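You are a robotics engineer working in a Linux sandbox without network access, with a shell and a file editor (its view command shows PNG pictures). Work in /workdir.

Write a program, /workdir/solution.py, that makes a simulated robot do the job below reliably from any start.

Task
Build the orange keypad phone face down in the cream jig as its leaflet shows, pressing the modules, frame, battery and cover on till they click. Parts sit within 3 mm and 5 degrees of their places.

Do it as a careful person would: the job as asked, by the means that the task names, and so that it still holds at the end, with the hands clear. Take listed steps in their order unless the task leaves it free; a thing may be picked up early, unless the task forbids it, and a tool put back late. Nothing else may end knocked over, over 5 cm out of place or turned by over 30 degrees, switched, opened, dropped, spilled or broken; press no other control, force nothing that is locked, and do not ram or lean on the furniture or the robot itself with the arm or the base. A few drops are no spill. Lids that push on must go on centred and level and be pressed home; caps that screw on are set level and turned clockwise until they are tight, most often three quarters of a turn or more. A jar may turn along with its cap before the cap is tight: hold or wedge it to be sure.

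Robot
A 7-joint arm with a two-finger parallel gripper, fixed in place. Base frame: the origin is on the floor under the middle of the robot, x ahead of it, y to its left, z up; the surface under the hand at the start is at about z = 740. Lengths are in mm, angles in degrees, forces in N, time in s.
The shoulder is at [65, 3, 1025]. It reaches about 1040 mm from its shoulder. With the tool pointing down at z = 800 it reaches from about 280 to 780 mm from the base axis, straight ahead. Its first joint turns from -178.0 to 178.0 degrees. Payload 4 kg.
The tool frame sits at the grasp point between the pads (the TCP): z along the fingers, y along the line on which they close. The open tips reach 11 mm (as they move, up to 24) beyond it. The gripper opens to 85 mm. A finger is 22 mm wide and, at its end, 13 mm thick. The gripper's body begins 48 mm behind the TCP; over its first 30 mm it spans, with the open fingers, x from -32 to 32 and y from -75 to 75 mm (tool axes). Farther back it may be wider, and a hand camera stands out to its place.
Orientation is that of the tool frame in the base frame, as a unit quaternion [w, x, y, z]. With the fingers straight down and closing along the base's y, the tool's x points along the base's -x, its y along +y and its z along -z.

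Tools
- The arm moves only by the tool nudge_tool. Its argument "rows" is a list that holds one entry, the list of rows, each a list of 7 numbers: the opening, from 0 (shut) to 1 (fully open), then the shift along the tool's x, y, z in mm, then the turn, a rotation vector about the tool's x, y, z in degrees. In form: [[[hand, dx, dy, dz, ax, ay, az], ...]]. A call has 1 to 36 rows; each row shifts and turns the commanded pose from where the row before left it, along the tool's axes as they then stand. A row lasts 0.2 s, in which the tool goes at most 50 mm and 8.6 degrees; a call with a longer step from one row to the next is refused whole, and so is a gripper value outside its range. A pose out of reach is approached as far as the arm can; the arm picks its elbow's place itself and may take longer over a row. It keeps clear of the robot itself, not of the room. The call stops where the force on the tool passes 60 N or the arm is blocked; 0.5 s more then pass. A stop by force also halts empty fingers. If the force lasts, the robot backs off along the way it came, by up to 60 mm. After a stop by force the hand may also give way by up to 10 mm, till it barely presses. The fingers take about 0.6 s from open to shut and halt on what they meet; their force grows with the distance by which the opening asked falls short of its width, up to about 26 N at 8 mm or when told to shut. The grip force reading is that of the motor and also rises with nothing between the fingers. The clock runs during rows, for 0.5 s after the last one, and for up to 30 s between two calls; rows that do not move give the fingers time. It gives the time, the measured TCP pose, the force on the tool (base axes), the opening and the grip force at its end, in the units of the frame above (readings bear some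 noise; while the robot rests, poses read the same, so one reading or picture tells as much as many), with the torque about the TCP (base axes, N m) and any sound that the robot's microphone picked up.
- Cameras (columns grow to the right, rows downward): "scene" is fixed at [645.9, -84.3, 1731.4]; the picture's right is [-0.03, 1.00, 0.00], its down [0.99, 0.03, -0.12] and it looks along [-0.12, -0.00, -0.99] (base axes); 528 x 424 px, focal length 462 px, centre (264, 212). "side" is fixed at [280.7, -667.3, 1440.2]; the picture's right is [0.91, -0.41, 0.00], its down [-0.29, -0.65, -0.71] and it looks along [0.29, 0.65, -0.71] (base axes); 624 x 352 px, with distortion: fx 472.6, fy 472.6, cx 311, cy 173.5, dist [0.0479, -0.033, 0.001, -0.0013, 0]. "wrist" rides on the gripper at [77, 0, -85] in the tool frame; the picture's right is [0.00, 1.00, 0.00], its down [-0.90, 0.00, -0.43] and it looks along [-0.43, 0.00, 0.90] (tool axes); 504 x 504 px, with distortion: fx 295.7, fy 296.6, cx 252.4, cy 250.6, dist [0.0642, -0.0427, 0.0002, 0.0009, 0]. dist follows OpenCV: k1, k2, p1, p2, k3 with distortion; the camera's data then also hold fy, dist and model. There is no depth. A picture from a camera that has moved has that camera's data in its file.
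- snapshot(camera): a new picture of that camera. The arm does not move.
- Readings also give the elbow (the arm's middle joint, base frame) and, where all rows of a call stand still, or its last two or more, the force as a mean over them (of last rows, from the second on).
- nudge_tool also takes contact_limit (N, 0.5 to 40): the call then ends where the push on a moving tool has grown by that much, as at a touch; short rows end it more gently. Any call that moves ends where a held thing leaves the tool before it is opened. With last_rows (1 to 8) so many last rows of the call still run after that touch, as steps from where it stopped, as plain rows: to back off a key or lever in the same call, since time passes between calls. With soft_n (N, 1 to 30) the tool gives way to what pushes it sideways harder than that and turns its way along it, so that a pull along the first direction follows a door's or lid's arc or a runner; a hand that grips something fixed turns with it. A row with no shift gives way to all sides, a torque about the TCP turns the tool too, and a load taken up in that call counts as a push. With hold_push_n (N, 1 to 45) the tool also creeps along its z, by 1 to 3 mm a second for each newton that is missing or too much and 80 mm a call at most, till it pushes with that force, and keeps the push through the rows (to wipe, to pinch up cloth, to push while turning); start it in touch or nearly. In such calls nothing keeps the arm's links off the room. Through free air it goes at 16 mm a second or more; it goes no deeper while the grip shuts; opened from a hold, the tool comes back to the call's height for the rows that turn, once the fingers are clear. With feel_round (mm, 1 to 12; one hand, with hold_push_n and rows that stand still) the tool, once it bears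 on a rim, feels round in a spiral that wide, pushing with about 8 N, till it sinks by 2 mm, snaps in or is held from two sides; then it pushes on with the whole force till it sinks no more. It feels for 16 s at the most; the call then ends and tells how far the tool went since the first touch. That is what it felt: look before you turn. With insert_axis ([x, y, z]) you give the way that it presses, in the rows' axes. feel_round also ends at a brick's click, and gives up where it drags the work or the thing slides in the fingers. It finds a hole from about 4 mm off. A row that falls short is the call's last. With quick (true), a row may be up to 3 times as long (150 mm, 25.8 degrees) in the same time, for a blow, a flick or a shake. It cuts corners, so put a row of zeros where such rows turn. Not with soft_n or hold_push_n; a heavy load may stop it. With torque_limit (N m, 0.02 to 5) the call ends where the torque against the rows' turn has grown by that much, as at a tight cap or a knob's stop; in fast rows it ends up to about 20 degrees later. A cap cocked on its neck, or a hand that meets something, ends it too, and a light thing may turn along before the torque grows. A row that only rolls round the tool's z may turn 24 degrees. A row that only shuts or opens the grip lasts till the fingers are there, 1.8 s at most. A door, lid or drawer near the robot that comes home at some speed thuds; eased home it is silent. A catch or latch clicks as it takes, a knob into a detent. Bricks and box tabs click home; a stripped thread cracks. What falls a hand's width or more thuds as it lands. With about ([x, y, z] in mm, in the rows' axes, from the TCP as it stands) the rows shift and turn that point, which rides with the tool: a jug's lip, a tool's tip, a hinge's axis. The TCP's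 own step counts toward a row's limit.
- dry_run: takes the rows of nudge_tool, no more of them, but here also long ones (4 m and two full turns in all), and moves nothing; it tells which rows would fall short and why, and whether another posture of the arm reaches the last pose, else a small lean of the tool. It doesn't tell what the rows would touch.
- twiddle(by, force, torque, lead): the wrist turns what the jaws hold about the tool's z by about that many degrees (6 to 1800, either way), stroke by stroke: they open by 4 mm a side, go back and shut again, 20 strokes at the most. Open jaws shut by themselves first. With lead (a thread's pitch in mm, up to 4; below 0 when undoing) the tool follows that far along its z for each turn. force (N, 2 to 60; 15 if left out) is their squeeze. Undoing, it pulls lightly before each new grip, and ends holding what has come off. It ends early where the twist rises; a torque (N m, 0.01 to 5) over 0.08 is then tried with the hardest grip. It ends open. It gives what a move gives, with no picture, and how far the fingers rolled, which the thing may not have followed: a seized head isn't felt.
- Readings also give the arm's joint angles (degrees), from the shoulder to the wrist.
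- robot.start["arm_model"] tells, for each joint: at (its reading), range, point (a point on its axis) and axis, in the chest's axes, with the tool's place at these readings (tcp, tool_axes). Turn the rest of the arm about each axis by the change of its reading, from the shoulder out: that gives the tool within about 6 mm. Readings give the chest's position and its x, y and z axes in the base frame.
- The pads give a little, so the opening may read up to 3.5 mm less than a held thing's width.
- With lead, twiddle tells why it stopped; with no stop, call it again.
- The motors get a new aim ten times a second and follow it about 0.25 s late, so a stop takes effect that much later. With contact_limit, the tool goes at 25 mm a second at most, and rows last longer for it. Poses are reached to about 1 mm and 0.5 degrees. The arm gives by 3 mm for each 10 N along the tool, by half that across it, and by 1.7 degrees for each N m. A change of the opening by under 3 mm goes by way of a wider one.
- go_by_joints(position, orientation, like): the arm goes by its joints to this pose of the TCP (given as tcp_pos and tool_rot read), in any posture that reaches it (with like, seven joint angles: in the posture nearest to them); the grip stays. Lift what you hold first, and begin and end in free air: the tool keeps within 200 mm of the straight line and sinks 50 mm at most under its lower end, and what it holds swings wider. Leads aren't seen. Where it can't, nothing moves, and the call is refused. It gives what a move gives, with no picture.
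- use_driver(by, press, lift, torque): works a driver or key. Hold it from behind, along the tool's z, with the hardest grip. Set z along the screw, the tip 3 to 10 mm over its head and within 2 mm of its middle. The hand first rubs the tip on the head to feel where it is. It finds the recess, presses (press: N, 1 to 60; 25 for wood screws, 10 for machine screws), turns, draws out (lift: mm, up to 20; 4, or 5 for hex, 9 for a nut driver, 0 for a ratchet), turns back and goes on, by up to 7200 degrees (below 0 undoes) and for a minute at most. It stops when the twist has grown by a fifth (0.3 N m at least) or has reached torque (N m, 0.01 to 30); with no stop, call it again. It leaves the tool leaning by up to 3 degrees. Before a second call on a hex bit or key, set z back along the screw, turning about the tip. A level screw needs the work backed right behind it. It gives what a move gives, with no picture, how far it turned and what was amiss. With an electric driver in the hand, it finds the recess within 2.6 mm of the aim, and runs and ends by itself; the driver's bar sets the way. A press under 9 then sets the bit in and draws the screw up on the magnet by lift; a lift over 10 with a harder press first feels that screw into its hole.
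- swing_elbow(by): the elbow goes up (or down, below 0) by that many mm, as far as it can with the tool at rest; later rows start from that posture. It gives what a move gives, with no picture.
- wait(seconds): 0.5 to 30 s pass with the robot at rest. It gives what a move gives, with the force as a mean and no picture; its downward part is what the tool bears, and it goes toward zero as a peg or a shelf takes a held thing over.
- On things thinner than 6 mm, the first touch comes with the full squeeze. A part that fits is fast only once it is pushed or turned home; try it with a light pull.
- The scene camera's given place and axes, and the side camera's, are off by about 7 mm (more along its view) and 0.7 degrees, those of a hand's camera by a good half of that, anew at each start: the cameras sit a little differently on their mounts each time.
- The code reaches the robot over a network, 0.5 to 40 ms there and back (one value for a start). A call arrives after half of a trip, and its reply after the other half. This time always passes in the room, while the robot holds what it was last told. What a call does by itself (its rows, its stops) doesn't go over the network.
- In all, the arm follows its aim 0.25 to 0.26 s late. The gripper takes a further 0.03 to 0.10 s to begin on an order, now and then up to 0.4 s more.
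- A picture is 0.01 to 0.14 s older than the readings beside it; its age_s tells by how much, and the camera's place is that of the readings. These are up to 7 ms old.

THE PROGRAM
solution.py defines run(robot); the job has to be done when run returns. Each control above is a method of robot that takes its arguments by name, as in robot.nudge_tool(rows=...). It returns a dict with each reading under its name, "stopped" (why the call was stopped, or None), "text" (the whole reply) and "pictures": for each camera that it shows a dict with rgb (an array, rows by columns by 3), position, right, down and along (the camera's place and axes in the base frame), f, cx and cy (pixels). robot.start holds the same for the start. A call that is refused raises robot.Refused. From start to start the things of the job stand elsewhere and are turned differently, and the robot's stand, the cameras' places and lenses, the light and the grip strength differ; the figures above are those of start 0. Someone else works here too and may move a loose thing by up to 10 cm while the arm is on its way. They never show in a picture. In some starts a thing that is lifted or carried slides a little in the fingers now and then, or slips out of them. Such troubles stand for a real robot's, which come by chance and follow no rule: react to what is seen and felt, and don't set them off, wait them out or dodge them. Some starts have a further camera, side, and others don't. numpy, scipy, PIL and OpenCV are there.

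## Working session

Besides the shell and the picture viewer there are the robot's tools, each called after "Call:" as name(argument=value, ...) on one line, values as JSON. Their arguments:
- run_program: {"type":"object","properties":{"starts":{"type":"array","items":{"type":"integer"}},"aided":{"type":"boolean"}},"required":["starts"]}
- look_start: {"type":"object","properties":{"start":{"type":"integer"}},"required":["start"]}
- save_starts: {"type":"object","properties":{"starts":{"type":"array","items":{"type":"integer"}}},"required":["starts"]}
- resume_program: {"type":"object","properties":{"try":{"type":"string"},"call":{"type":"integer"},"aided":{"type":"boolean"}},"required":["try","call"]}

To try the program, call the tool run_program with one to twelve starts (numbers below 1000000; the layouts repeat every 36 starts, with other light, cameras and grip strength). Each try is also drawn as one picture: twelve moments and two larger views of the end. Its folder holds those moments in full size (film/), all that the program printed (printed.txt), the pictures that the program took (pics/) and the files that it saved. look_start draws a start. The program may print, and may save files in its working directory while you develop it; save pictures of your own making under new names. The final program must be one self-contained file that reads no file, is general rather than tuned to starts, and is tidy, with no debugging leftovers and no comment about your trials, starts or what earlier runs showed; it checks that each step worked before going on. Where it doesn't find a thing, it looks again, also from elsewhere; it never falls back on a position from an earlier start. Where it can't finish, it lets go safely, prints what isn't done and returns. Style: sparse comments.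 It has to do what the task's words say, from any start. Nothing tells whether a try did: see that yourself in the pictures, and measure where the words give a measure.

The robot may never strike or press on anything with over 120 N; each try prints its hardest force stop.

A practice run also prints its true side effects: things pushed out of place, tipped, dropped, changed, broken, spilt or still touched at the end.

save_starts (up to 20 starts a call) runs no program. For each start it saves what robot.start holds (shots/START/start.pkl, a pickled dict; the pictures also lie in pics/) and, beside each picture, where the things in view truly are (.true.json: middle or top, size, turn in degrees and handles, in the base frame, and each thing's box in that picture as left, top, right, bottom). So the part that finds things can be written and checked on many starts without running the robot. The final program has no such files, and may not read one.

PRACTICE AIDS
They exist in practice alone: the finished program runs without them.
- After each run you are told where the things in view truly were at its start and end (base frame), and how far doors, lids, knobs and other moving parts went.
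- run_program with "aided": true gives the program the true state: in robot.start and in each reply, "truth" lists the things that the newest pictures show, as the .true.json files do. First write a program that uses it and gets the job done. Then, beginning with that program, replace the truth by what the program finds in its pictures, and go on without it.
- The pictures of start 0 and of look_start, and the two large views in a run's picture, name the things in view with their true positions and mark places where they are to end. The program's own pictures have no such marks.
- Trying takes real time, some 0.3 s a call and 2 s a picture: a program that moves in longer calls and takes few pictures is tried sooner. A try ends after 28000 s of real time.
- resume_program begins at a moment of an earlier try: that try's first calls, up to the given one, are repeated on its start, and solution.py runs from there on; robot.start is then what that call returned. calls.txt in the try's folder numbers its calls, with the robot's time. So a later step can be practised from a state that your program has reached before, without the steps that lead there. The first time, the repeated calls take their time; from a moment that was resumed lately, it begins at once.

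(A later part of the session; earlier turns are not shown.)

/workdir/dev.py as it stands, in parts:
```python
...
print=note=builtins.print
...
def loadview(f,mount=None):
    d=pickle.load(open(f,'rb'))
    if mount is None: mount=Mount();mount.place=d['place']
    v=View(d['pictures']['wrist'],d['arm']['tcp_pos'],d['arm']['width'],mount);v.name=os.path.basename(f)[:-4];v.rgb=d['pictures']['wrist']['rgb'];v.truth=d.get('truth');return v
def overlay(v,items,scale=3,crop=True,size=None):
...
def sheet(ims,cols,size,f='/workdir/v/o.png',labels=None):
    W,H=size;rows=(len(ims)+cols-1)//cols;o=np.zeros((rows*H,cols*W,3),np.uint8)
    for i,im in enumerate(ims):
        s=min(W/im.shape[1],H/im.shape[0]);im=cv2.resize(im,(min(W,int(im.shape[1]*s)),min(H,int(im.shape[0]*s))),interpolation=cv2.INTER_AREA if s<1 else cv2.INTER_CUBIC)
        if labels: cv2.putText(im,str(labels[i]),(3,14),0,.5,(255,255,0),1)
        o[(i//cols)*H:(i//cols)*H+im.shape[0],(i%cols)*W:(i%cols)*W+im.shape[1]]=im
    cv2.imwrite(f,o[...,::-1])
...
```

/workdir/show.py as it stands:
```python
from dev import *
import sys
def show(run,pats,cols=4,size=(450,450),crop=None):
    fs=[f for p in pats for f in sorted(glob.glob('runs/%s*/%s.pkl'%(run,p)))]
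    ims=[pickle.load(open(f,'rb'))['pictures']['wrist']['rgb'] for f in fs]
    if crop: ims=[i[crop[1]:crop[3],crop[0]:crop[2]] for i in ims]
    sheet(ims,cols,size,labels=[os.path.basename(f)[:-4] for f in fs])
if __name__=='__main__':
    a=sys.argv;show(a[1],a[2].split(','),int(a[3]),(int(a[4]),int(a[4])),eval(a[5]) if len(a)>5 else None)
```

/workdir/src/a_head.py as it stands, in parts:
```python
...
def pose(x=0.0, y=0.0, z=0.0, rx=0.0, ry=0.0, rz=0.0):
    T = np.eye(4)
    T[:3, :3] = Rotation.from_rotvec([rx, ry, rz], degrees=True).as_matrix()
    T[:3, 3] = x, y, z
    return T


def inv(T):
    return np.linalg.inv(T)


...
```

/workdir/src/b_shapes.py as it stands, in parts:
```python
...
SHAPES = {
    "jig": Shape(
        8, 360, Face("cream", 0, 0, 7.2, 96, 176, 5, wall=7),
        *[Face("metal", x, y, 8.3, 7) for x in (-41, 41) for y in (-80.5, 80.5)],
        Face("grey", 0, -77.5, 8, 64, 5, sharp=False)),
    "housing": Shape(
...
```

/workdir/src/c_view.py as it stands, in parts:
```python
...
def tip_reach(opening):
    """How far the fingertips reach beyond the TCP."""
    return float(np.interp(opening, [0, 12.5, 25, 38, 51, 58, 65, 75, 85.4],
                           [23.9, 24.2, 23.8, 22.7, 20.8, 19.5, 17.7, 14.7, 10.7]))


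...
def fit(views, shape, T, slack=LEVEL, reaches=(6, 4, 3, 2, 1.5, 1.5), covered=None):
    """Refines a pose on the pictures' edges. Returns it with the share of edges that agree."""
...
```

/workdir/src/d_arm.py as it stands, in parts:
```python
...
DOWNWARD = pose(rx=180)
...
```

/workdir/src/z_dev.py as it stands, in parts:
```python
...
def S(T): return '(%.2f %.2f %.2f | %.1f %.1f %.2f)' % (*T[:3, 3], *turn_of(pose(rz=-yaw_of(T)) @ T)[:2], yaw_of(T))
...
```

Call:
run_program(starts=[2,7,8,13])

```text
start 2: the program ran to its end; ended at 1145 s after 716 calls; force stops 0; side effects: pb sleeve was pushed out of place; picture: runs/017_start2/film.png
truly, at the start (base frame, mm): front housing middle [591.0, 239.0, 757.0], turned -91.0 degrees; rubber keypad middle [611.0, -90.0, 755.0], turned -81.0 degrees; display module middle [619.0, -170.0, 754.0], turned -88.0 degrees; earpiece middle [744.0, -62.0, 754.0], turned -79.0 degrees; main board middle [588.0, 149.0, 754.0], turned -93.0 degrees; round loudspeaker middle [686.0, -83.0, 755.0], turned -84.0 degrees; camera block middle [779.0, -113.0, 756.0], turned -78.0 degrees; torch lamp middle [784.0, -165.0, 756.0], turned -84.0 degrees; buzzer motor middle [794.0, -57.0, 755.0], turned -89.0 degrees; middle frame middle [759.0, 267.0, 757.0], turned -1.0 degrees; block battery middle [704.0, -161.0, 757.0], turned -80.0 degrees; battery cover middle [748.0, 145.0, 754.0], turned -91.0 degrees; module board middle [710.0, -120.0, 746.0], turned -84.0 degrees
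truly, at the end (base frame, mm): front housing middle [665.0, 35.0, 753.0], turned -90.0 degrees; rubber keypad middle [634.0, 35.0, 751.0], turned -90.0 degrees; display module middle [687.0, 35.0, 752.0], turned -90.0 degrees; earpiece middle [719.0, 35.0, 752.0], turned -90.0 degrees; main board middle [665.0, 35.0, 756.0], turned -90.0 degrees; round loudspeaker middle [692.0, 35.0, 759.0], turned -90.0 degrees; camera block middle [715.0, 46.0, 760.0], turned -90.0 degrees; torch lamp middle [784.0, -165.0, 756.0], turned -84.0 degrees; buzzer motor middle [612.0, 35.0, 759.0], turned -89.0 degrees; middle frame middle [749.0, 235.0, 756.0], turned -91.0 degrees; block battery middle [704.0, -161.0, 757.0], turned -80.0 degrees; battery cover middle [749.0, 145.0, 754.0], turned -91.0 degrees; push button middle [605.0, 405.0, 757.0], turned -90.0 degrees; port bung middle [571.0, 439.0, 757.0], turned -87.0 degrees; shell board middle [670.0, 192.0, 746.0], turned -91.0 degrees; charge display middle [639.0, 443.0, 757.0], turned -94.0 degrees
the frame is no longer where it was
the board slipped out
the arm stopped: stopped in row 2: the held thing left the tool; the commanded pose is now the measured one
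Stopped: the lamp is nowhere to be seen. Not fitted: lamp, frame, battery, cover.

start 7: the program ran to its end; ended at 1356 s after 872 calls; force stops 0; side effects: none; picture: runs/017_start7/film.png
truly, at the start (base frame, mm): front housing middle [603.0, 194.0, 757.0], turned -85.0 degrees; rubber keypad middle [586.0, -160.0, 755.0], turned -87.0 degrees; display module middle [585.0, -240.0, 754.0], turned -94.0 degrees; earpiece middle [721.0, -145.0, 754.0], turned -85.0 degrees; main board middle [610.0, 105.0, 754.0], turned -87.0 degrees; round loudspeaker middle [661.0, -160.0, 755.0], turned -90.0 degrees; camera block middle [751.0, -201.0, 756.0], turned -84.0 degrees; torch lamp middle [750.0, -253.0, 756.0], turned -90.0 degrees; buzzer motor middle [771.0, -146.0, 755.0], turned -95.0 degrees; middle frame middle [776.0, 252.0, 754.0], turned -80.0 degrees; block battery middle [670.0, -240.0, 757.0], turned -86.0 degrees; battery cover middle [770.0, 117.0, 754.0], turned -85.0 degrees; shell board middle [687.0, 156.0, 746.0], turned -85.0 degrees; module board middle [681.0, -200.0, 746.0], turned -90.0 degrees; port bung middle [571.0, 389.0, 757.0], turned -87.0 degrees
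truly, at the end (base frame, mm): front housing middle [665.0, -15.0, 753.0], turned -90.0 degrees; rubber keypad middle [634.0, -16.0, 751.0], turned -90.0 degrees; display module middle [687.0, -15.0, 752.0], turned -90.0 degrees; earpiece middle [719.0, -15.0, 752.0], turned -90.0 degrees; main board middle [665.0, -16.0, 756.0], turned -90.0 degrees; round loudspeaker middle [692.0, -15.0, 759.0], turned -91.0 degrees; camera block middle [715.0, -4.0, 760.0], turned -89.0 degrees; torch lamp middle [715.0, -25.0, 760.0], turned -89.0 degrees; buzzer motor middle [612.0, -16.0, 759.0], turned -90.0 degrees; middle frame middle [665.0, -15.0, 760.0], turned -90.0 degrees; block battery middle [647.0, -15.0, 763.0], turned -90.0 degrees; battery cover middle [665.0, -15.0, 767.0], turned -91.0 degrees; shell board middle [686.0, 156.0, 746.0], turned -85.0 degrees; module board middle [681.0, -200.0, 746.0], turned -90.0 degrees; keypad phone leaflet middle [1005.0, -7.0, 873.0], turned -100.0 degrees; power bank sleeve middle [785.0, 345.0, 781.0], turned -87.0 degrees
the frame has slid in the fingers
the battery has slid in the fingers
the battery has slid in the fingers
the battery has slid in the fingers
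the battery has slid in the fingers
The phone is built.

start 8: the program ran to its end; ended at 391 s after 201 calls; force stops 0; side effects: none; picture: runs/017_start8/film.png
truly, at the start (base frame, mm): front housing middle [582.0, 256.0, 757.0], turned -99.0 degrees; rubber keypad middle [595.0, -87.0, 755.0], turned -98.0 degrees; display module middle [580.0, -165.0, 754.0], turned -105.0 degrees; earpiece middle [731.0, -97.0, 754.0], turned -96.0 degrees; main board middle [568.0, 167.0, 754.0], turned -101.0 degrees; round loudspeaker middle [669.0, -101.0, 755.0], turned -101.0 degrees; camera block middle [750.0, -157.0, 756.0], turned -95.0 degrees; torch lamp middle [740.0, -208.0, 756.0], turned -101.0 degrees; buzzer motor middle [780.0, -107.0, 755.0], turned -106.0 degrees; middle frame middle [524.0, 117.0, 755.0], turned 104.0 degrees; block battery middle [664.0, -181.0, 757.0], turned -97.0 degrees; battery cover middle [726.0, 142.0, 754.0], turned -99.0 degrees; push button middle [555.0, 405.0, 757.0], turned -90.0 degrees; port bung middle [521.0, 439.0, 757.0], turned -87.0 degrees; shell board middle [654.0, 199.0, 746.0], turned -99.0 degrees; charge display middle [589.0, 443.0, 757.0], turned -94.0 degrees
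truly, at the end (base frame, mm): front housing middle [582.0, 256.0, 757.0], turned -99.0 degrees; rubber keypad middle [595.0, -87.0, 755.0], turned -98.0 degrees; display module middle [580.0, -165.0, 754.0], turned -105.0 degrees; earpiece middle [731.0, -97.0, 754.0], turned -96.0 degrees; main board middle [568.0, 167.0, 754.0], turned -101.0 degrees; round loudspeaker middle [669.0, -101.0, 755.0], turned -101.0 degrees; camera block middle [750.0, -157.0, 756.0], turned -95.0 degrees; torch lamp middle [740.0, -208.0, 756.0], turned -101.0 degrees; buzzer motor middle [780.0, -107.0, 755.0], turned -106.0 degrees; middle frame middle [738.0, 231.0, 756.0], turned -99.0 degrees; block battery middle [664.0, -181.0, 757.0], turned -97.0 degrees; battery cover middle [726.0, 142.0, 754.0], turned -99.0 degrees; shell board middle [654.0, 199.0, 746.0], turned -99.0 degrees; module board middle [681.0, -144.0, 746.0], turned -101.0 degrees; push button middle [555.0, 405.0, 757.0], turned -90.0 degrees
the frame is no longer where it was
Stopped: the frame is nowhere to be seen. Not fitted: housing, keypad, display, earpiece, board, speaker, buzzer, camera, lamp, frame, battery, cover.

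start 13: the program ran to its end; ended at 310 s after 152 calls; force stops 0; side effects: none; picture: runs/017_start13/film.png
truly, at the start (base frame, mm): front housing middle [571.0, 243.0, 757.0], turned -92.0 degrees; rubber keypad middle [551.0, -105.0, 755.0], turned -75.0 degrees; display module middle [568.0, -183.0, 754.0], turned -82.0 degrees; earpiece middle [680.0, -61.0, 754.0], turned -73.0 degrees; main board middle [567.0, 153.0, 754.0], turned -94.0 degrees; round loudspeaker middle [624.0, -89.0, 755.0], turned -78.0 degrees; camera block middle [721.0, -109.0, 756.0], turned -72.0 degrees; torch lamp middle [732.0, -160.0, 756.0], turned -78.0 degrees; buzzer motor middle [728.0, -51.0, 755.0], turned -83.0 degrees; middle frame middle [765.0, 225.0, 757.0], turned 76.0 degrees; block battery middle [651.0, -165.0, 757.0], turned -74.0 degrees; battery cover middle [727.0, 148.0, 754.0], turned -92.0 degrees; module board middle [652.0, -124.0, 746.0], turned -78.0 degrees; shell board middle [649.0, 195.0, 746.0], turned -92.0 degrees
truly, at the end (base frame, mm): front housing middle [571.0, 243.0, 757.0], turned -92.0 degrees; rubber keypad middle [551.0, -105.0, 755.0], turned -75.0 degrees; display module middle [568.0, -183.0, 754.0], turned -82.0 degrees; earpiece middle [680.0, -61.0, 754.0], turned -73.0 degrees; main board middle [567.0, 153.0, 754.0], turned -94.0 degrees; round loudspeaker middle [624.0, -89.0, 755.0], turned -78.0 degrees; camera block middle [721.0, -109.0, 756.0], turned -72.0 degrees; torch lamp middle [732.0, -160.0, 756.0], turned -78.0 degrees; buzzer motor middle [728.0, -51.0, 755.0], turned -83.0 degrees; middle frame middle [765.0, 225.0, 757.0], turned 76.0 degrees; block battery middle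 [651.0, -165.0, 757.0], turned -74.0 degrees; battery cover middle [727.0, 148.0, 754.0], turned -92.0 degrees; port bung middle [521.0, 439.0, 757.0], turned -87.0 degrees; fittings board middle [555.0, 465.0, 746.0], turned -90.0 degrees; charge display middle [589.0, 443.0, 757.0], turned -94.0 degrees; shell board middle [649.0, 195.0, 746.0], turned -92.0 degrees
Stopped: the frame is nowhere to be seen. Not fitted: housing, keypad, display, earpiece, board, speaker, buzzer, camera, lamp, frame, battery, cover.
```

```bash
cd /workdir; for s in 2 7 8 13; do ls -l --time-style=full-iso runs/017_start$s/001.pkl $(ls runs/017_start$s/[0-9]*.pkl | tail -1) | cut -c45-; done; cut -c1-150 runs/017_start2/log.txt | sed -n '14,42p'; echo; cut -c1-150 runs/017_start2/log.txt | grep -A14 "== board"; cut -c1-150 runs/017_start2/log.txt | grep -A22 "== lamp"
```

```text
1:44:26.747078814 +0000 runs/017_start2/001.pkl
2:04:18.768478271 +0000 runs/017_start2/124.pkl
1:44:27.031078814 +0000 runs/017_start7/001.pkl
2:09:27.175650917 +0000 runs/017_start7/108.pkl
1:44:26.606207811 +0000 runs/017_start8/001.pkl
1:52:27.195078814 +0000 runs/017_start8/055.pkl
1:44:26.027078814 +0000 runs/017_start13/001.pkl
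1:51:13.374527643 +0000 runs/017_start13/050.pkl
  31 p010   cand frame [(0.31, '(791.81 489.09 754.92 | -3.3 13.9 84.50)'), (0.26, '(206.26 131.27 741.54 | 9.9 11.3 -9.60)')]
  31 p010 stock {'keypad': '(610.97 -89.99 751.94 | 0.0 0.0 -81.20)', 'display': '(618.77 -169.90 752.19 | 0.0 0.0 -88.18)', 'battery': '(703.42 -161.
  31 p010 nest ['(750.39 235.07 752.00 | 0.0 0.0 -91.36)', '(750.05 236.10 752.00 | 0.0 0.0 -91.20)', '(749.55 234.71 752.00 | 0.0 0.0 -90.54)']
  34 p011   sight frame [(0.09, '(793.61 450.37 736.30 | -9.5 2.9 59.55)'), (0.07, '(816.18 438.04 764.12 | 12.4 -13.4 -122.37)')]
  40 p013   cand frame [(0.08, '(600.32 503.54 737.80 | 1.5 16.0 100.53)')]
  43 p014   sight frame [(0.1, '(587.85 516.53 736.12 | -5.7 -4.7 89.35)'), (0.08, '(613.62 515.24 740.66 | 0.3 1.2 -90.09)')]
  61 p020   cand frame [(0.12, '(760.43 266.97 745.34 | -5.5 0.6 -0.17)'), (0.0, '(460.50 -155.23 770.71 | 6.2 -0.0 -115.82)')]
  64 p021   sight frame [(0.38, '(762.37 264.67 746.95 | 1.7 -1.6 0.62)'), (0.25, '(759.06 243.02 751.92 | 0.5 -0.2 178.80)')]
  67 p022   sight frame [(0.42, '(758.61 266.65 742.25 | -0.9 -1.8 -1.66)'), (0.23, '(755.54 235.75 742.55 | -3.3 -5.2 177.29)')]
  67 p022   stereo frame (757.50 269.00 737.46 | 0.8 -1.5 -0.95) 0.5
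  67 p022   measured frame (757.50 269.00 737.46 | 0.8 -1.5 -0.95) 0.5 0.83
  67 p022   grip (0, 0, 20, 6.0, 56, 12, False) 11.7
  70 p023   before (-0.17 -0.02 0.00 | 0.0 -0.0 -1.38) 0.37
  70 p023 PRINT the frame is no longer where it was
  75 p024   sight frame [(0.52, '(758.52 267.59 742.86 | -5.0 1.6 -0.11)'), (0.28, '(759.45 235.77 736.28 | 8.0 4.0 179.53)')]
  78 p025   sight frame [(0.44, '(758.58 266.12 743.30 | -1.4 -1.2 -1.36)'), (0.24, '(760.74 237.10 744.62 | 7.2 11.5 179.59)')]
  78 p025   stereo frame (757.26 268.39 738.64 | -2.5 1.0 -0.20) 0.48
  78 p025   measured frame (757.26 268.39 738.64 | -2.5 1.0 -0.20) 0.48 0.83
  84 p027   cand frame [(0.57, '(759.74 266.13 751.31 | -9.7 -0.9 -0.74)'), (0.26, '(760.13 239.68 757.56 | 1.8 4.5 177.06)')]
  87 p028   sight frame [(0.42, '(759.30 264.42 748.57 | 0.7 -0.6 -1.19)'), (0.2, '(760.31 241.85 758.37 | -4.0 5.4 174.01)')]
  90 p029   sight frame [(0.39, '(759.88 266.89 742.06 | 0.2 -5.4 -2.32)'), (0.19, '(759.36 234.67 753.73 | 1.7 3.3 177.57)')]
  90 p029   stereo frame (758.25 268.92 738.00 | 0.5 0.9 -0.83) 0.49
  90 p029   measured frame (758.25 268.92 738.00 | 0.5 0.9 -0.83) 0.49 0.81
  93 p030   sight frame [(0.51, '(759.55 266.28 750.50 | -6.6 -0.7 -1.42)'), (0.19, '(767.00 239.19 755.78 | -7.6 1.3 179.46)')]
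  96 p031   sight frame [(0.4, '(759.67 267.26 740.99 | 1.3 -6.8 -2.55)'), (0.18, '(758.80 234.85 753.09 | 1.7 3.0 177.69)')]
  96 p031   stereo frame (759.35 266.14 751.14 | -9.5 -0.2 -0.76) 0.82
  96 p031   measured frame (759.35 266.14 751.14 | -9.5 -0.2 -0.76) 0.82 0.75
  96 p031   grip (-90, 0, -55.2, 6.0, 17.5, 8, False) 9.7
  99 p032   before (0.08 -0.21 -0.00 | -0.0 -0.0 -0.10) 0.88

 351 p060 == board
 354 p061   sight board [(0.43, '(588.61 148.98 752.05 | 0.2 -0.9 -93.13)'), (0.17, '(613.29 146.47 756.62 | -4.1 13.6 -94.53)')]
 357 p062   sight board [(0.66, '(588.39 148.82 751.89 | -0.1 -0.4 -93.15)'), (0.25, '(612.64 144.75 757.35 | 4.6 -1.6 -96.01)')]
 357 p062   stereo board (588.50 148.87 751.88 | -0.0 -0.5 -93.20) 0.81
 357 p062   measured board (588.51 148.84 752.00 | 0.0 0.0 -93.21) 0.8 0.81
 357 p062   grip (0, 0, 0, -1.2, 50.6, 0, True) 0.0
 360 p063   before (0.17 0.11 0.00 | 0.0 0.0 0.07) 0.8
 365 p063   shut 50.8 [-0.03 -0.24  0.46] [ 0.02 -0.45 -0.44]
 367 p063 PRINT the board slipped out
 368 p063     ! ['stopped in row 2: the held thing left the tool; the commanded pose is now the measured one'] stopped in row 2: the held thing left t
 368 p063 PRINT the arm stopped: stopped in row 2: the held thing left the tool; the commanded pose is now the measured one
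 373 p064   sight board [(0.41, '(587.76 148.89 751.84 | 0.2 -1.0 -93.00)'), (0.14, '(630.72 141.64 745.77 | 14.6 2.7 88.42)')]
 376 p065   sight board [(0.64, '(587.76 148.74 751.82 | -0.1 -0.3 -93.04)'), (0.23, '(611.47 145.63 750.00 | -11.6 -4.9 -92.93)')]
 376 p065   stereo board (587.77 148.83 751.71 | -0.1 -0.4 -93.00) 0.85
 376 p065   measured board (587.79 148.76 752.00 | 0.0 0.0 -93.03) 0.81 0.8
 616 p091 == lamp
 619 p092   sight lamp [(0.76, '(781.87 -165.04 738.17 | 0.0 0.0 -83.51)')]
 622 p093   sight lamp [(0.19, '(783.96 -165.89 749.98 | 0.0 0.0 -83.51)')]
 628 p095   cand lamp [(0.18, '(720.82 -166.10 740.57 | 0.0 0.0 -83.51)'), (0.11, '(585.63 -4.53 742.26 | 0.0 0.0 -83.51)')]
 631 p096   sight lamp [(0.24, '(725.91 -170.84 749.44 | 0.0 0.0 -83.51)'), (0.24, '(720.45 -142.64 746.11 | 0.0 0.0 -83.51)')]
 634 p097   sight lamp [(0.22, '(588.99 -4.66 759.75 | 0.0 0.0 -83.51)'), (0.0, '(612.31 -5.85 742.26 | 0.0 0.0 -83.51)')]
 652 p103   cand lamp [(0.1, '(578.90 -0.09 771.86 | 0.0 0.0 -83.51)'), (0.07, '(573.18 -61.74 749.44 | 0.0 0.0 -83.51)')]
 655 p104   sight lamp [(0.24, '(588.18 -3.84 766.01 | 0.0 0.0 -83.51)'), (0.17, '(614.43 -2.05 781.24 | 0.0 0.0 -83.51)')]
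 658 p105   sight lamp [(0.09, '(576.68 -56.98 751.02 | 0.0 0.0 -83.51)')]
 661 p106   sight lamp [(0.17, '(588.15 75.35 764.19 | 0.0 0.0 -83.51)'), (0.15, '(611.37 74.34 786.56 | 0.0 0.0 -83.51)')]
 679 p112   cand lamp [(0.12, '(572.11 -55.11 748.24 | 0.0 0.0 -83.51)'), (0.03, '(585.19 73.64 748.69 | 0.0 0.0 -83.51)')]
 682 p113   sight lamp [(0.15, '(583.28 -5.79 731.53 | 0.0 0.0 -83.51)'), (0.09, '(575.91 -56.15 747.65 | 0.0 0.0 -83.51)')]
 685 p114   sight lamp [(0.13, '(612.95 75.38 750.69 | 0.0 0.0 -83.51)'), (0.0, '(619.46 75.10 757.71 | 0.0 0.0 -83.51)')]
 688 p115   sight lamp [(0.12, '(547.57 135.98 750.60 | 0.0 0.0 -83.51)')]
 706 p121   cand lamp [(0.11, '(584.02 -3.93 741.60 | 0.0 0.0 -83.51)'), (0.07, '(572.46 -58.92 748.66 | 0.0 0.0 -83.51)')]
 709 p122   sight lamp [(0.2, '(585.57 24.33 745.48 | 0.0 0.0 -83.51)'), (0.19, '(580.54 -7.56 724.69 | 0.0 0.0 -83.51)')]
 712 p123   sight lamp [(0.1, '(575.09 -56.07 743.93 | 0.0 0.0 -83.51)')]
 715 p124   sight lamp [(0.1, '(546.70 256.82 753.55 | 0.0 0.0 -83.51)'), (0.0, '(555.28 256.20 749.84 | 0.0 0.0 -83.51)')]
 715 p124 PRINT Stopped: the lamp is nowhere to be seen. Not fitted: lamp, frame, battery, cover.
```

```bash
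cd /workdir; cut -c1-150 runs/017_start8/log.txt | sed -n '14,42p'; echo;  cut -c1-150 runs/017_start13/log.txt | sed -n '14,26p'
```

```text
  31 p010   cand frame [(0.78, '(523.42 118.44 749.43 | -4.0 -8.6 103.81)'), (0.29, '(302.62 187.53 754.50 | 14.6 5.3 112.76)')]
  31 p010 stock {'keypad': '(595.72 -86.24 751.81 | 0.0 0.0 -97.99)', 'display': '(579.93 -165.11 752.04 | 0.0 0.0 -105.07)', 'battery': '(663.67 -181
  31 p010 nest ['(739.55 230.57 752.00 | 0.0 0.0 -99.11)', '(739.62 230.52 752.00 | 0.0 0.0 -98.89)', '(739.62 230.09 752.00 | 0.0 0.0 -98.83)']
  34 p011   sight frame [(0.41, '(524.63 116.58 748.40 | -4.0 -14.8 100.77)'), (0.2, '(554.67 114.99 767.07 | 22.7 -31.0 -86.05)')]
  37 p012   sight frame [(0.27, '(524.31 116.32 745.98 | -2.6 -17.2 99.60)'), (0.11, '(555.26 120.63 744.77 | 3.8 9.3 -76.00)')]
  37 p012   stereo frame (524.01 116.38 745.91 | -2.5 -16.7 99.65) 0.54
  37 p012   measured frame (524.01 116.38 745.91 | -2.5 -16.7 99.65) 0.54 0.73
  37 p012   grip (-90, 0, -55.2, 6.0, 17.5, 0, False) 7.3
  40 p013   before (1.54 1.35 0.00 | 0.0 0.0 -1.02) 0.62
  40 p013 PRINT the frame is no longer where it was
  45 p014   sight frame [(0.53, '(523.40 118.37 746.48 | -3.1 -6.7 104.04)'), (0.26, '(554.54 125.68 751.20 | 6.9 8.1 -76.64)')]
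  48 p015   sight frame [(0.29, '(523.97 116.84 745.56 | -2.3 -18.8 99.51)'), (0.14, '(553.51 116.82 755.65 | 7.0 -13.4 -79.16)')]
  48 p015   stereo frame (524.44 118.61 749.04 | -4.4 -8.6 103.65) 0.85
  48 p015   measured frame (524.44 118.61 749.04 | -4.4 -8.6 103.65) 0.85 0.75
  48 p015   grip (90, 0, -55.2, 6.0, 17.5, 0, False) 7.0
  51 p016   before (-0.55 -0.03 0.00 | 0.0 0.0 -0.20) 0.84
  71 p016   shut 17.6 [ 0.03 -0.09  0.03] [ 0.09 -0.35  0.31]
  78 p016   down (-0.07 -0.08 1.19 | -0.1 0.0 -0.19) 17.6
  86 p017   sight frame [(0.53, '(738.22 230.66 749.98 | 2.3 -0.4 -99.12)'), (0.19, '(712.86 236.66 754.32 | 0.6 -8.2 79.95)')]
  89 p018   sight frame [(0.25, '(738.84 229.08 744.87 | -7.4 -7.1 -99.29)'), (0.17, '(714.68 232.14 753.99 | -4.9 6.1 79.43)')]
  95 p020   cand frame [(0.37, '(739.27 233.19 749.55 | 5.6 -8.0 -102.40)'), (0.2, '(712.22 242.13 749.05 | 1.7 0.2 80.10)')]
  98 p021   sight frame [(0.58, '(738.43 230.58 750.11 | 2.3 -0.5 -99.15)'), (0.24, '(710.52 235.26 750.31 | -1.1 -0.3 80.91)')]
 101 p022   sight frame [(0.24, '(738.80 228.96 744.95 | -7.5 -7.7 -99.24)'), (0.16, '(714.70 232.21 753.86 | -5.1 6.2 79.36)')]
 104 p023   sight frame [(0.49, '(738.23 230.48 750.28 | 2.2 -0.2 -99.21)'), (0.21, '(711.57 235.66 751.95 | -1.6 -3.7 80.89)')]
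 107 p024   sight frame [(0.24, '(739.04 228.94 745.40 | -7.4 -7.7 -99.25)'), (0.16, '(714.81 231.86 754.84 | -4.0 6.5 79.95)')]
 125 p030   cand frame [(0.66, '(739.06 229.29 749.06 | 3.5 17.3 -99.66)'), (0.31, '(708.14 239.14 741.36 | -9.0 -19.8 77.55)')]
 128 p031   sight frame [(0.56, '(738.43 230.59 750.15 | 2.4 -0.1 -99.15)'), (0.24, '(710.32 235.16 750.00 | -1.1 -0.4 80.95)')]
 131 p032   sight frame [(0.24, '(738.76 229.17 745.05 | -7.5 -7.4 -99.26)'), (0.16, '(714.66 232.40 753.94 | -4.8 5.9 79.48)')]
 134 p033   sight frame [(0.27, '(736.30 228.01 737.61 | -9.3 1.5 -102.78)'), (0.2, '(708.66 235.41 748.51 | -4.2 -0.0 80.83)')]

  31 p010   cand frame [(0.58, '(766.10 226.34 749.64 | 3.3 -6.3 75.98)'), (0.29, '(790.86 220.69 750.58 | 2.9 6.0 -102.42)')]
  31 p010 stock {'keypad': '(551.04 -104.90 751.61 | 0.0 0.0 -74.57)', 'display': '(567.95 -183.36 752.03 | 0.0 0.0 -81.60)', 'battery': '(651.07 -165
  31 p010 nest ['(731.03 238.06 752.00 | 0.0 0.0 -91.87)', '(730.52 238.78 752.00 | 0.0 0.0 -91.88)', '(731.23 237.83 752.00 | 0.0 0.0 -91.95)']
  34 p011   sight frame [(0.48, '(765.35 226.32 750.89 | 2.7 -6.0 76.12)'), (0.19, '(795.42 218.43 747.31 | -4.9 3.1 -104.15)')]
  37 p012   sight frame [(0.2, '(764.03 223.09 750.06 | 3.5 -13.2 71.25)'), (0.06, '(791.38 216.26 744.36 | -0.1 22.1 -114.01)')]
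  43 p014   cand frame [(0.69, '(765.47 226.48 750.36 | 3.2 -6.4 76.07)'), (0.22, '(738.91 234.18 755.00 | 1.9 -8.8 76.46)')]
  46 p015   sight frame [(0.49, '(765.31 226.29 750.75 | 2.7 -6.1 76.14)'), (0.19, '(795.62 218.92 747.77 | -2.1 6.4 -104.23)')]
  49 p016   sight frame [(0.19, '(764.20 223.17 750.06 | 3.6 -13.4 71.27)'), (0.06, '(791.61 216.83 743.47 | -1.1 23.9 -113.70)')]
  52 p017   sight frame [(0.44, '(765.42 226.52 750.96 | 3.5 -6.1 76.03)'), (0.14, '(811.36 227.66 763.17 | -6.8 -15.9 91.18)')]
  55 p018   sight frame [(0.19, '(764.21 222.99 749.99 | 3.6 -13.3 71.32)'), (0.05, '(790.12 216.31 741.71 | 1.1 11.9 -113.35)')]
  73 p024   cand frame [(0.48, '(763.51 227.06 750.80 | -0.8 -7.1 77.00)'), (0.3, '(790.58 220.55 750.69 | 2.9 6.0 -102.40)')]
  76 p025   sight frame [(0.52, '(765.29 226.34 750.74 | 2.9 -6.0 76.11)'), (0.2, '(791.06 220.08 749.03 | -4.9 6.1 -104.20)')]
  79 p026   sight frame [(0.19, '(764.31 222.94 749.94 | 3.5 -13.2 71.32)'), (0.07, '(790.29 219.88 732.78 | -12.7 10.7 -108.02)')]
```

```bash
cd /workdir; cut -c1-130 runs/017_start7/log.txt | grep -A75 "== frame" | grep -v "sight\|stereo"; python show.py 017_start2 '092,093,094,095,028,029,011,014' 4 480 "(0,0,504,420)"
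```

```text
 567 p073 == frame
 573 p075   measured frame (764.03 208.47 749.22 | -3.1 -0.9 -85.36) 0.89 0.74
 573 p075   grip (0, 0, -38, 6.0, 56, 0, True) 2.1
 576 p076   before (0.11 0.07 0.00 | -0.0 -0.0 0.02) 0.86
 582 p076   shut 56.1 [ 0.11 -0.28  0.19] [-0.54  0.35 -0.08]
 587 p077   hold (-0.31 -0.13 0.00 | -0.0 -0.0 0.47) 0.73 56.1
 587 p077   hold free (-0.30 0.05 -0.31 | 0.4 2.5 -0.18)
 587 p077 PRINT the frame has slid in the fingers
 593 p077   down (-0.23 0.49 -3.61 | 0.1 -0.3 -0.32) 56.1
 604 p079   measured frame (602.98 194.74 748.31 | 0.3 -0.1 -85.33) 0.94 0.76
 604 p079   grip (0, 0, 0, 6.0, 56, 0, True) 0.1
 607 p080   before (-0.03 0.21 -0.00 | -0.0 0.0 0.06) 0.82
 623 p080   shut 56.3 [-0.16 -0.11 -0.05] [-0.33 -0.35 -0.02]
 628 p081   hold (0.02 0.02 0.00 | -0.0 -0.0 0.16) 0.82 56.3
 628 p081   hold free (0.01 -0.23 -0.57 | 0.2 -0.4 -0.04)
 638 p081   hover (0.37 -0.42 6.60 | -0.2 -0.2 -0.20)
 639 p081     ! ['heard: snap'] None [665.3 -15.5 779.3] 56.3
 640 p081   push3 (-0.34 0.04 0.21 | 0.1 0.0 -0.20) [-2.43  0.86  2.64]
 641 p081   push6 (-0.29 0.04 0.01 | 0.1 0.1 -0.09) [-3.15  0.46  4.96] 1
 649 p082   inspect (-0.39 -0.26 0.00 | 0.0 0.0 -0.39) 0.91 0.5
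 649 p082   base frame (-0.39 -0.26 0.00 | 0.0 0.0 -0.39) 0.91
 649 p082 == battery
 655 p084   measured battery (670.22 -240.09 752.77 | 1.4 -0.1 -86.30) 0.91 0.82
 655 p084   grip (0, 0, 0, 6.0, 40, 0, True) 0.1
 658 p085   before (0.18 0.24 0.00 | 0.0 0.0 0.05) 0.96
 664 p085   shut 40.0 [-0.15  0.06 -0.02] [0.05 0.01 0.07]
 669 p086   hold (0.03 -0.01 0.00 | -0.0 -0.0 0.15) 0.88 40.0
 669 p086   hold free (-0.39 -0.51 1.20 | -5.0 0.5 -0.72)
 669 p086 PRINT the battery has slid in the fingers
 675 p086   down (-0.41 1.24 0.86 | 0.4 0.2 0.19) 40.0
 686 p088   measured battery (670.79 -239.92 752.20 | 0.0 0.0 -86.22) 0.88 0.82
 686 p088   grip (0, 0, 0, 6.0, 40, 0, True) 0.1
 689 p089   before (-0.34 -0.06 0.00 | 0.0 0.0 0.24) 0.96
 696 p089   shut 40.1 [-0.11 -0.12  0.28] [ 0.15 -0.04  0.11]
 701 p090   hold (-0.03 -0.11 0.00 | 0.0 -0.0 0.11) 0.7 40.1
 701 p090   hold free (-0.42 0.45 2.05 | -3.7 1.2 -0.73)
 701 p090 PRINT the battery has slid in the fingers
 707 p090   down (-0.29 0.08 0.10 | -0.0 -0.2 -0.34) 40.1
 718 p092   measured battery (671.09 -239.60 752.20 | 0.0 0.0 -86.20) 0.85 0.82
 718 p092   grip (0, 0, 0, 6.0, 40, 0, True) 0.1
 721 p093   before (-0.12 -0.02 0.00 | 0.0 0.0 0.32) 0.93
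 724 p093   shut 39.8 [-0.24  0.01  1.3 ] [ 0.09  0.56 -0.09]
 729 p094   hold (-0.03 0.08 0.00 | 0.0 -0.0 0.31) 0.84 39.8
 729 p094   hold free (0.45 0.12 1.63 | -3.6 -1.4 0.66)
 729 p094 PRINT the battery has slid in the fingers
 735 p094   down (1.03 1.21 -0.10 | 0.1 0.1 0.45) 39.8
 746 p096   measured battery (671.94 -240.37 752.20 | 0.0 0.0 -85.81) 0.89 0.82
 746 p096   grip (0, 0, 0, 6.0, 40, 0, True) 0.1
 749 p097   before (-0.03 -0.17 0.00 | 0.0 0.0 0.22) 0.94
 755 p097   shut 40.0 [-0.04  0.02 -0.13] [-0.34 -0.09 -0.19]
 760 p098   hold (-0.02 -0.09 0.00 | -0.0 0.0 0.06) 0.74 40.0
 760 p098   hold free (-0.46 0.52 1.98 | -3.5 1.3 -0.91)
 760 p098 PRINT the battery has slid in the fingers
 766 p098   down (-0.31 -0.98 0.10 | -0.2 -0.1 0.05) 40.0
 777 p100   measured battery (671.16 -240.42 752.20 | 0.0 0.0 -85.78) 0.9 0.82
```

View /workdir/v/o.png

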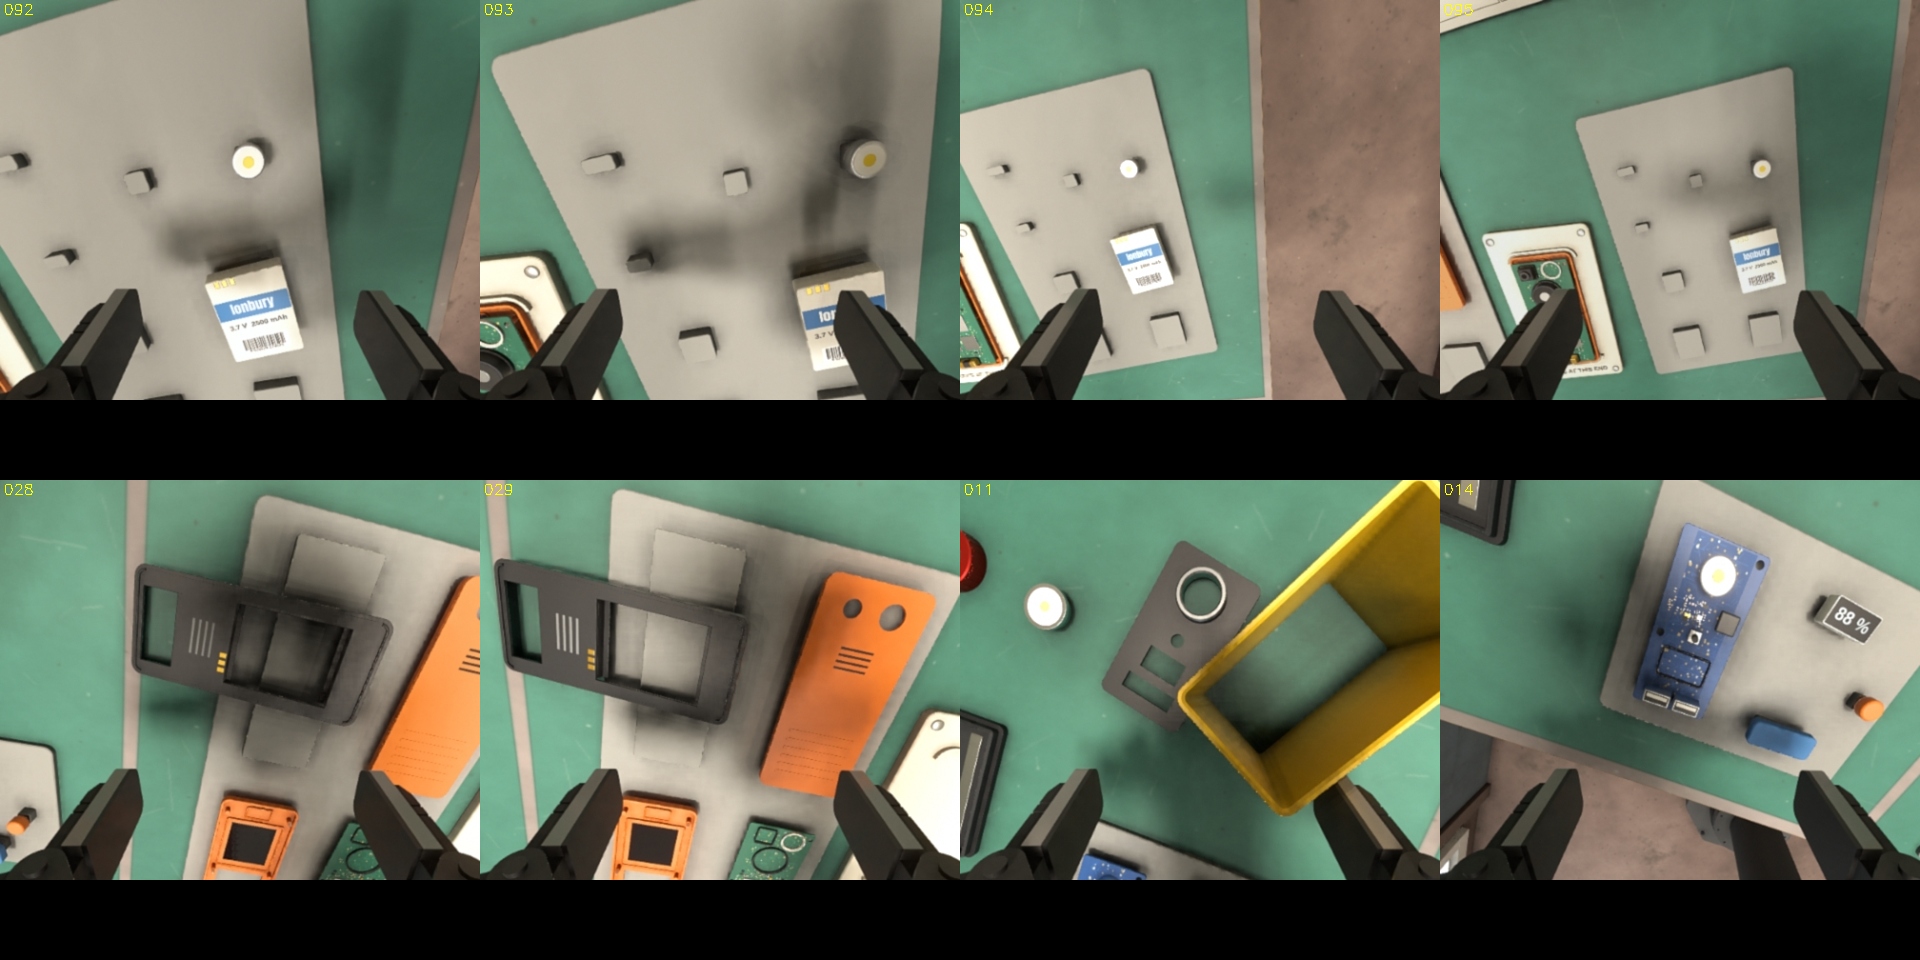

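```bash
cd /workdir; cut -c1-130 runs/017_start7/log.txt | grep -A14 "p100   measured"; cat > t.py <<'E'
from dev import *
ims=[];sh=SHAPES['battery']
for r,i in [('017_start7',86),('017_start7',90),('017_start7',102),('016_start0',95)]:
    v=loadview('runs/%s/%03d.pkl'%(r,i));G=pose(0,0,6,rz=90)@pose(z=tip_reach(40))@DOWNWARD
    T,q=fit([v],sh,v.tool@inv(G));print(q,S(inv(v.tool@inv(G))@T));ims.append(overlay(v,[(sh,T)],4))
sheet(ims,4,(480,560))
E
python t.py
```

```text
 777 p100   measured battery (671.16 -240.42 752.20 | 0.0 0.0 -85.78) 0.9 0.82
 777 p100   grip (0, 0, 0, 6.0, 40, 0, True) 0.1
 780 p101   before (-0.15 0.07 0.00 | 0.0 0.0 0.19) 0.95
 795 p101   shut 39.6 [-0.01 -0.03  0.05] [-0.46 -0.47 -0.19]
 800 p102   hold (-0.02 -0.25 0.00 | 0.0 -0.0 0.34) 0.93 39.6
 800 p102   hold free (-0.04 0.32 0.53 | -0.1 0.4 -0.11)
 821 p102   hover (-0.01 -0.25 8.10 | 0.3 -0.1 0.02)
 824 p102   push3 (0.09 -0.75 2.80 | 0.3 -0.1 0.02) [-0.11 -0.09  2.23]
 825 p102     ! ['heard: snap'] None [646.4 -15.2 787.5] 39.6
 825 p102   push6 (-0.17 -0.55 0.20 | 0.3 0.0 0.02) [-1.28  0.07  4.25] 1
 833 p103   inspect (0.13 -0.60 0.00 | 0.0 0.0 -0.39) 0.84 0.79
 833 p103   base frame (-0.14 0.09 0.00 | 0.0 0.0 -0.07) 0.93
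 833 p103 == cover
 836 p104   sight cover [(0.6, '(769.63 117.65 751.95 | -0.0 -1.8 -85.33)'), (0.28, '(813.55 121.05 751.71 | -0.1 -0.5 -85.44)')]
 839 p105   sight cover [(0.7, '(769.66 118.11 752.17 | -0.1 -1.7 -85.27)'), (0.29, '(794.16 121.00 749.18 | -0.1 1.9 -85.28)')]
0.868421052631579 (0.03 -0.09 -0.00 | -0.0 0.0 0.17)
0.7161290322580646 (-0.03 -0.36 0.00 | -0.0 -0.0 0.12)
0.8445945945945946 (-0.01 0.22 -0.00 | -0.0 -0.0 0.25)
0.9139072847682119 (0.02 -0.25 -0.00 | -0.0 -0.0 -0.03)
```

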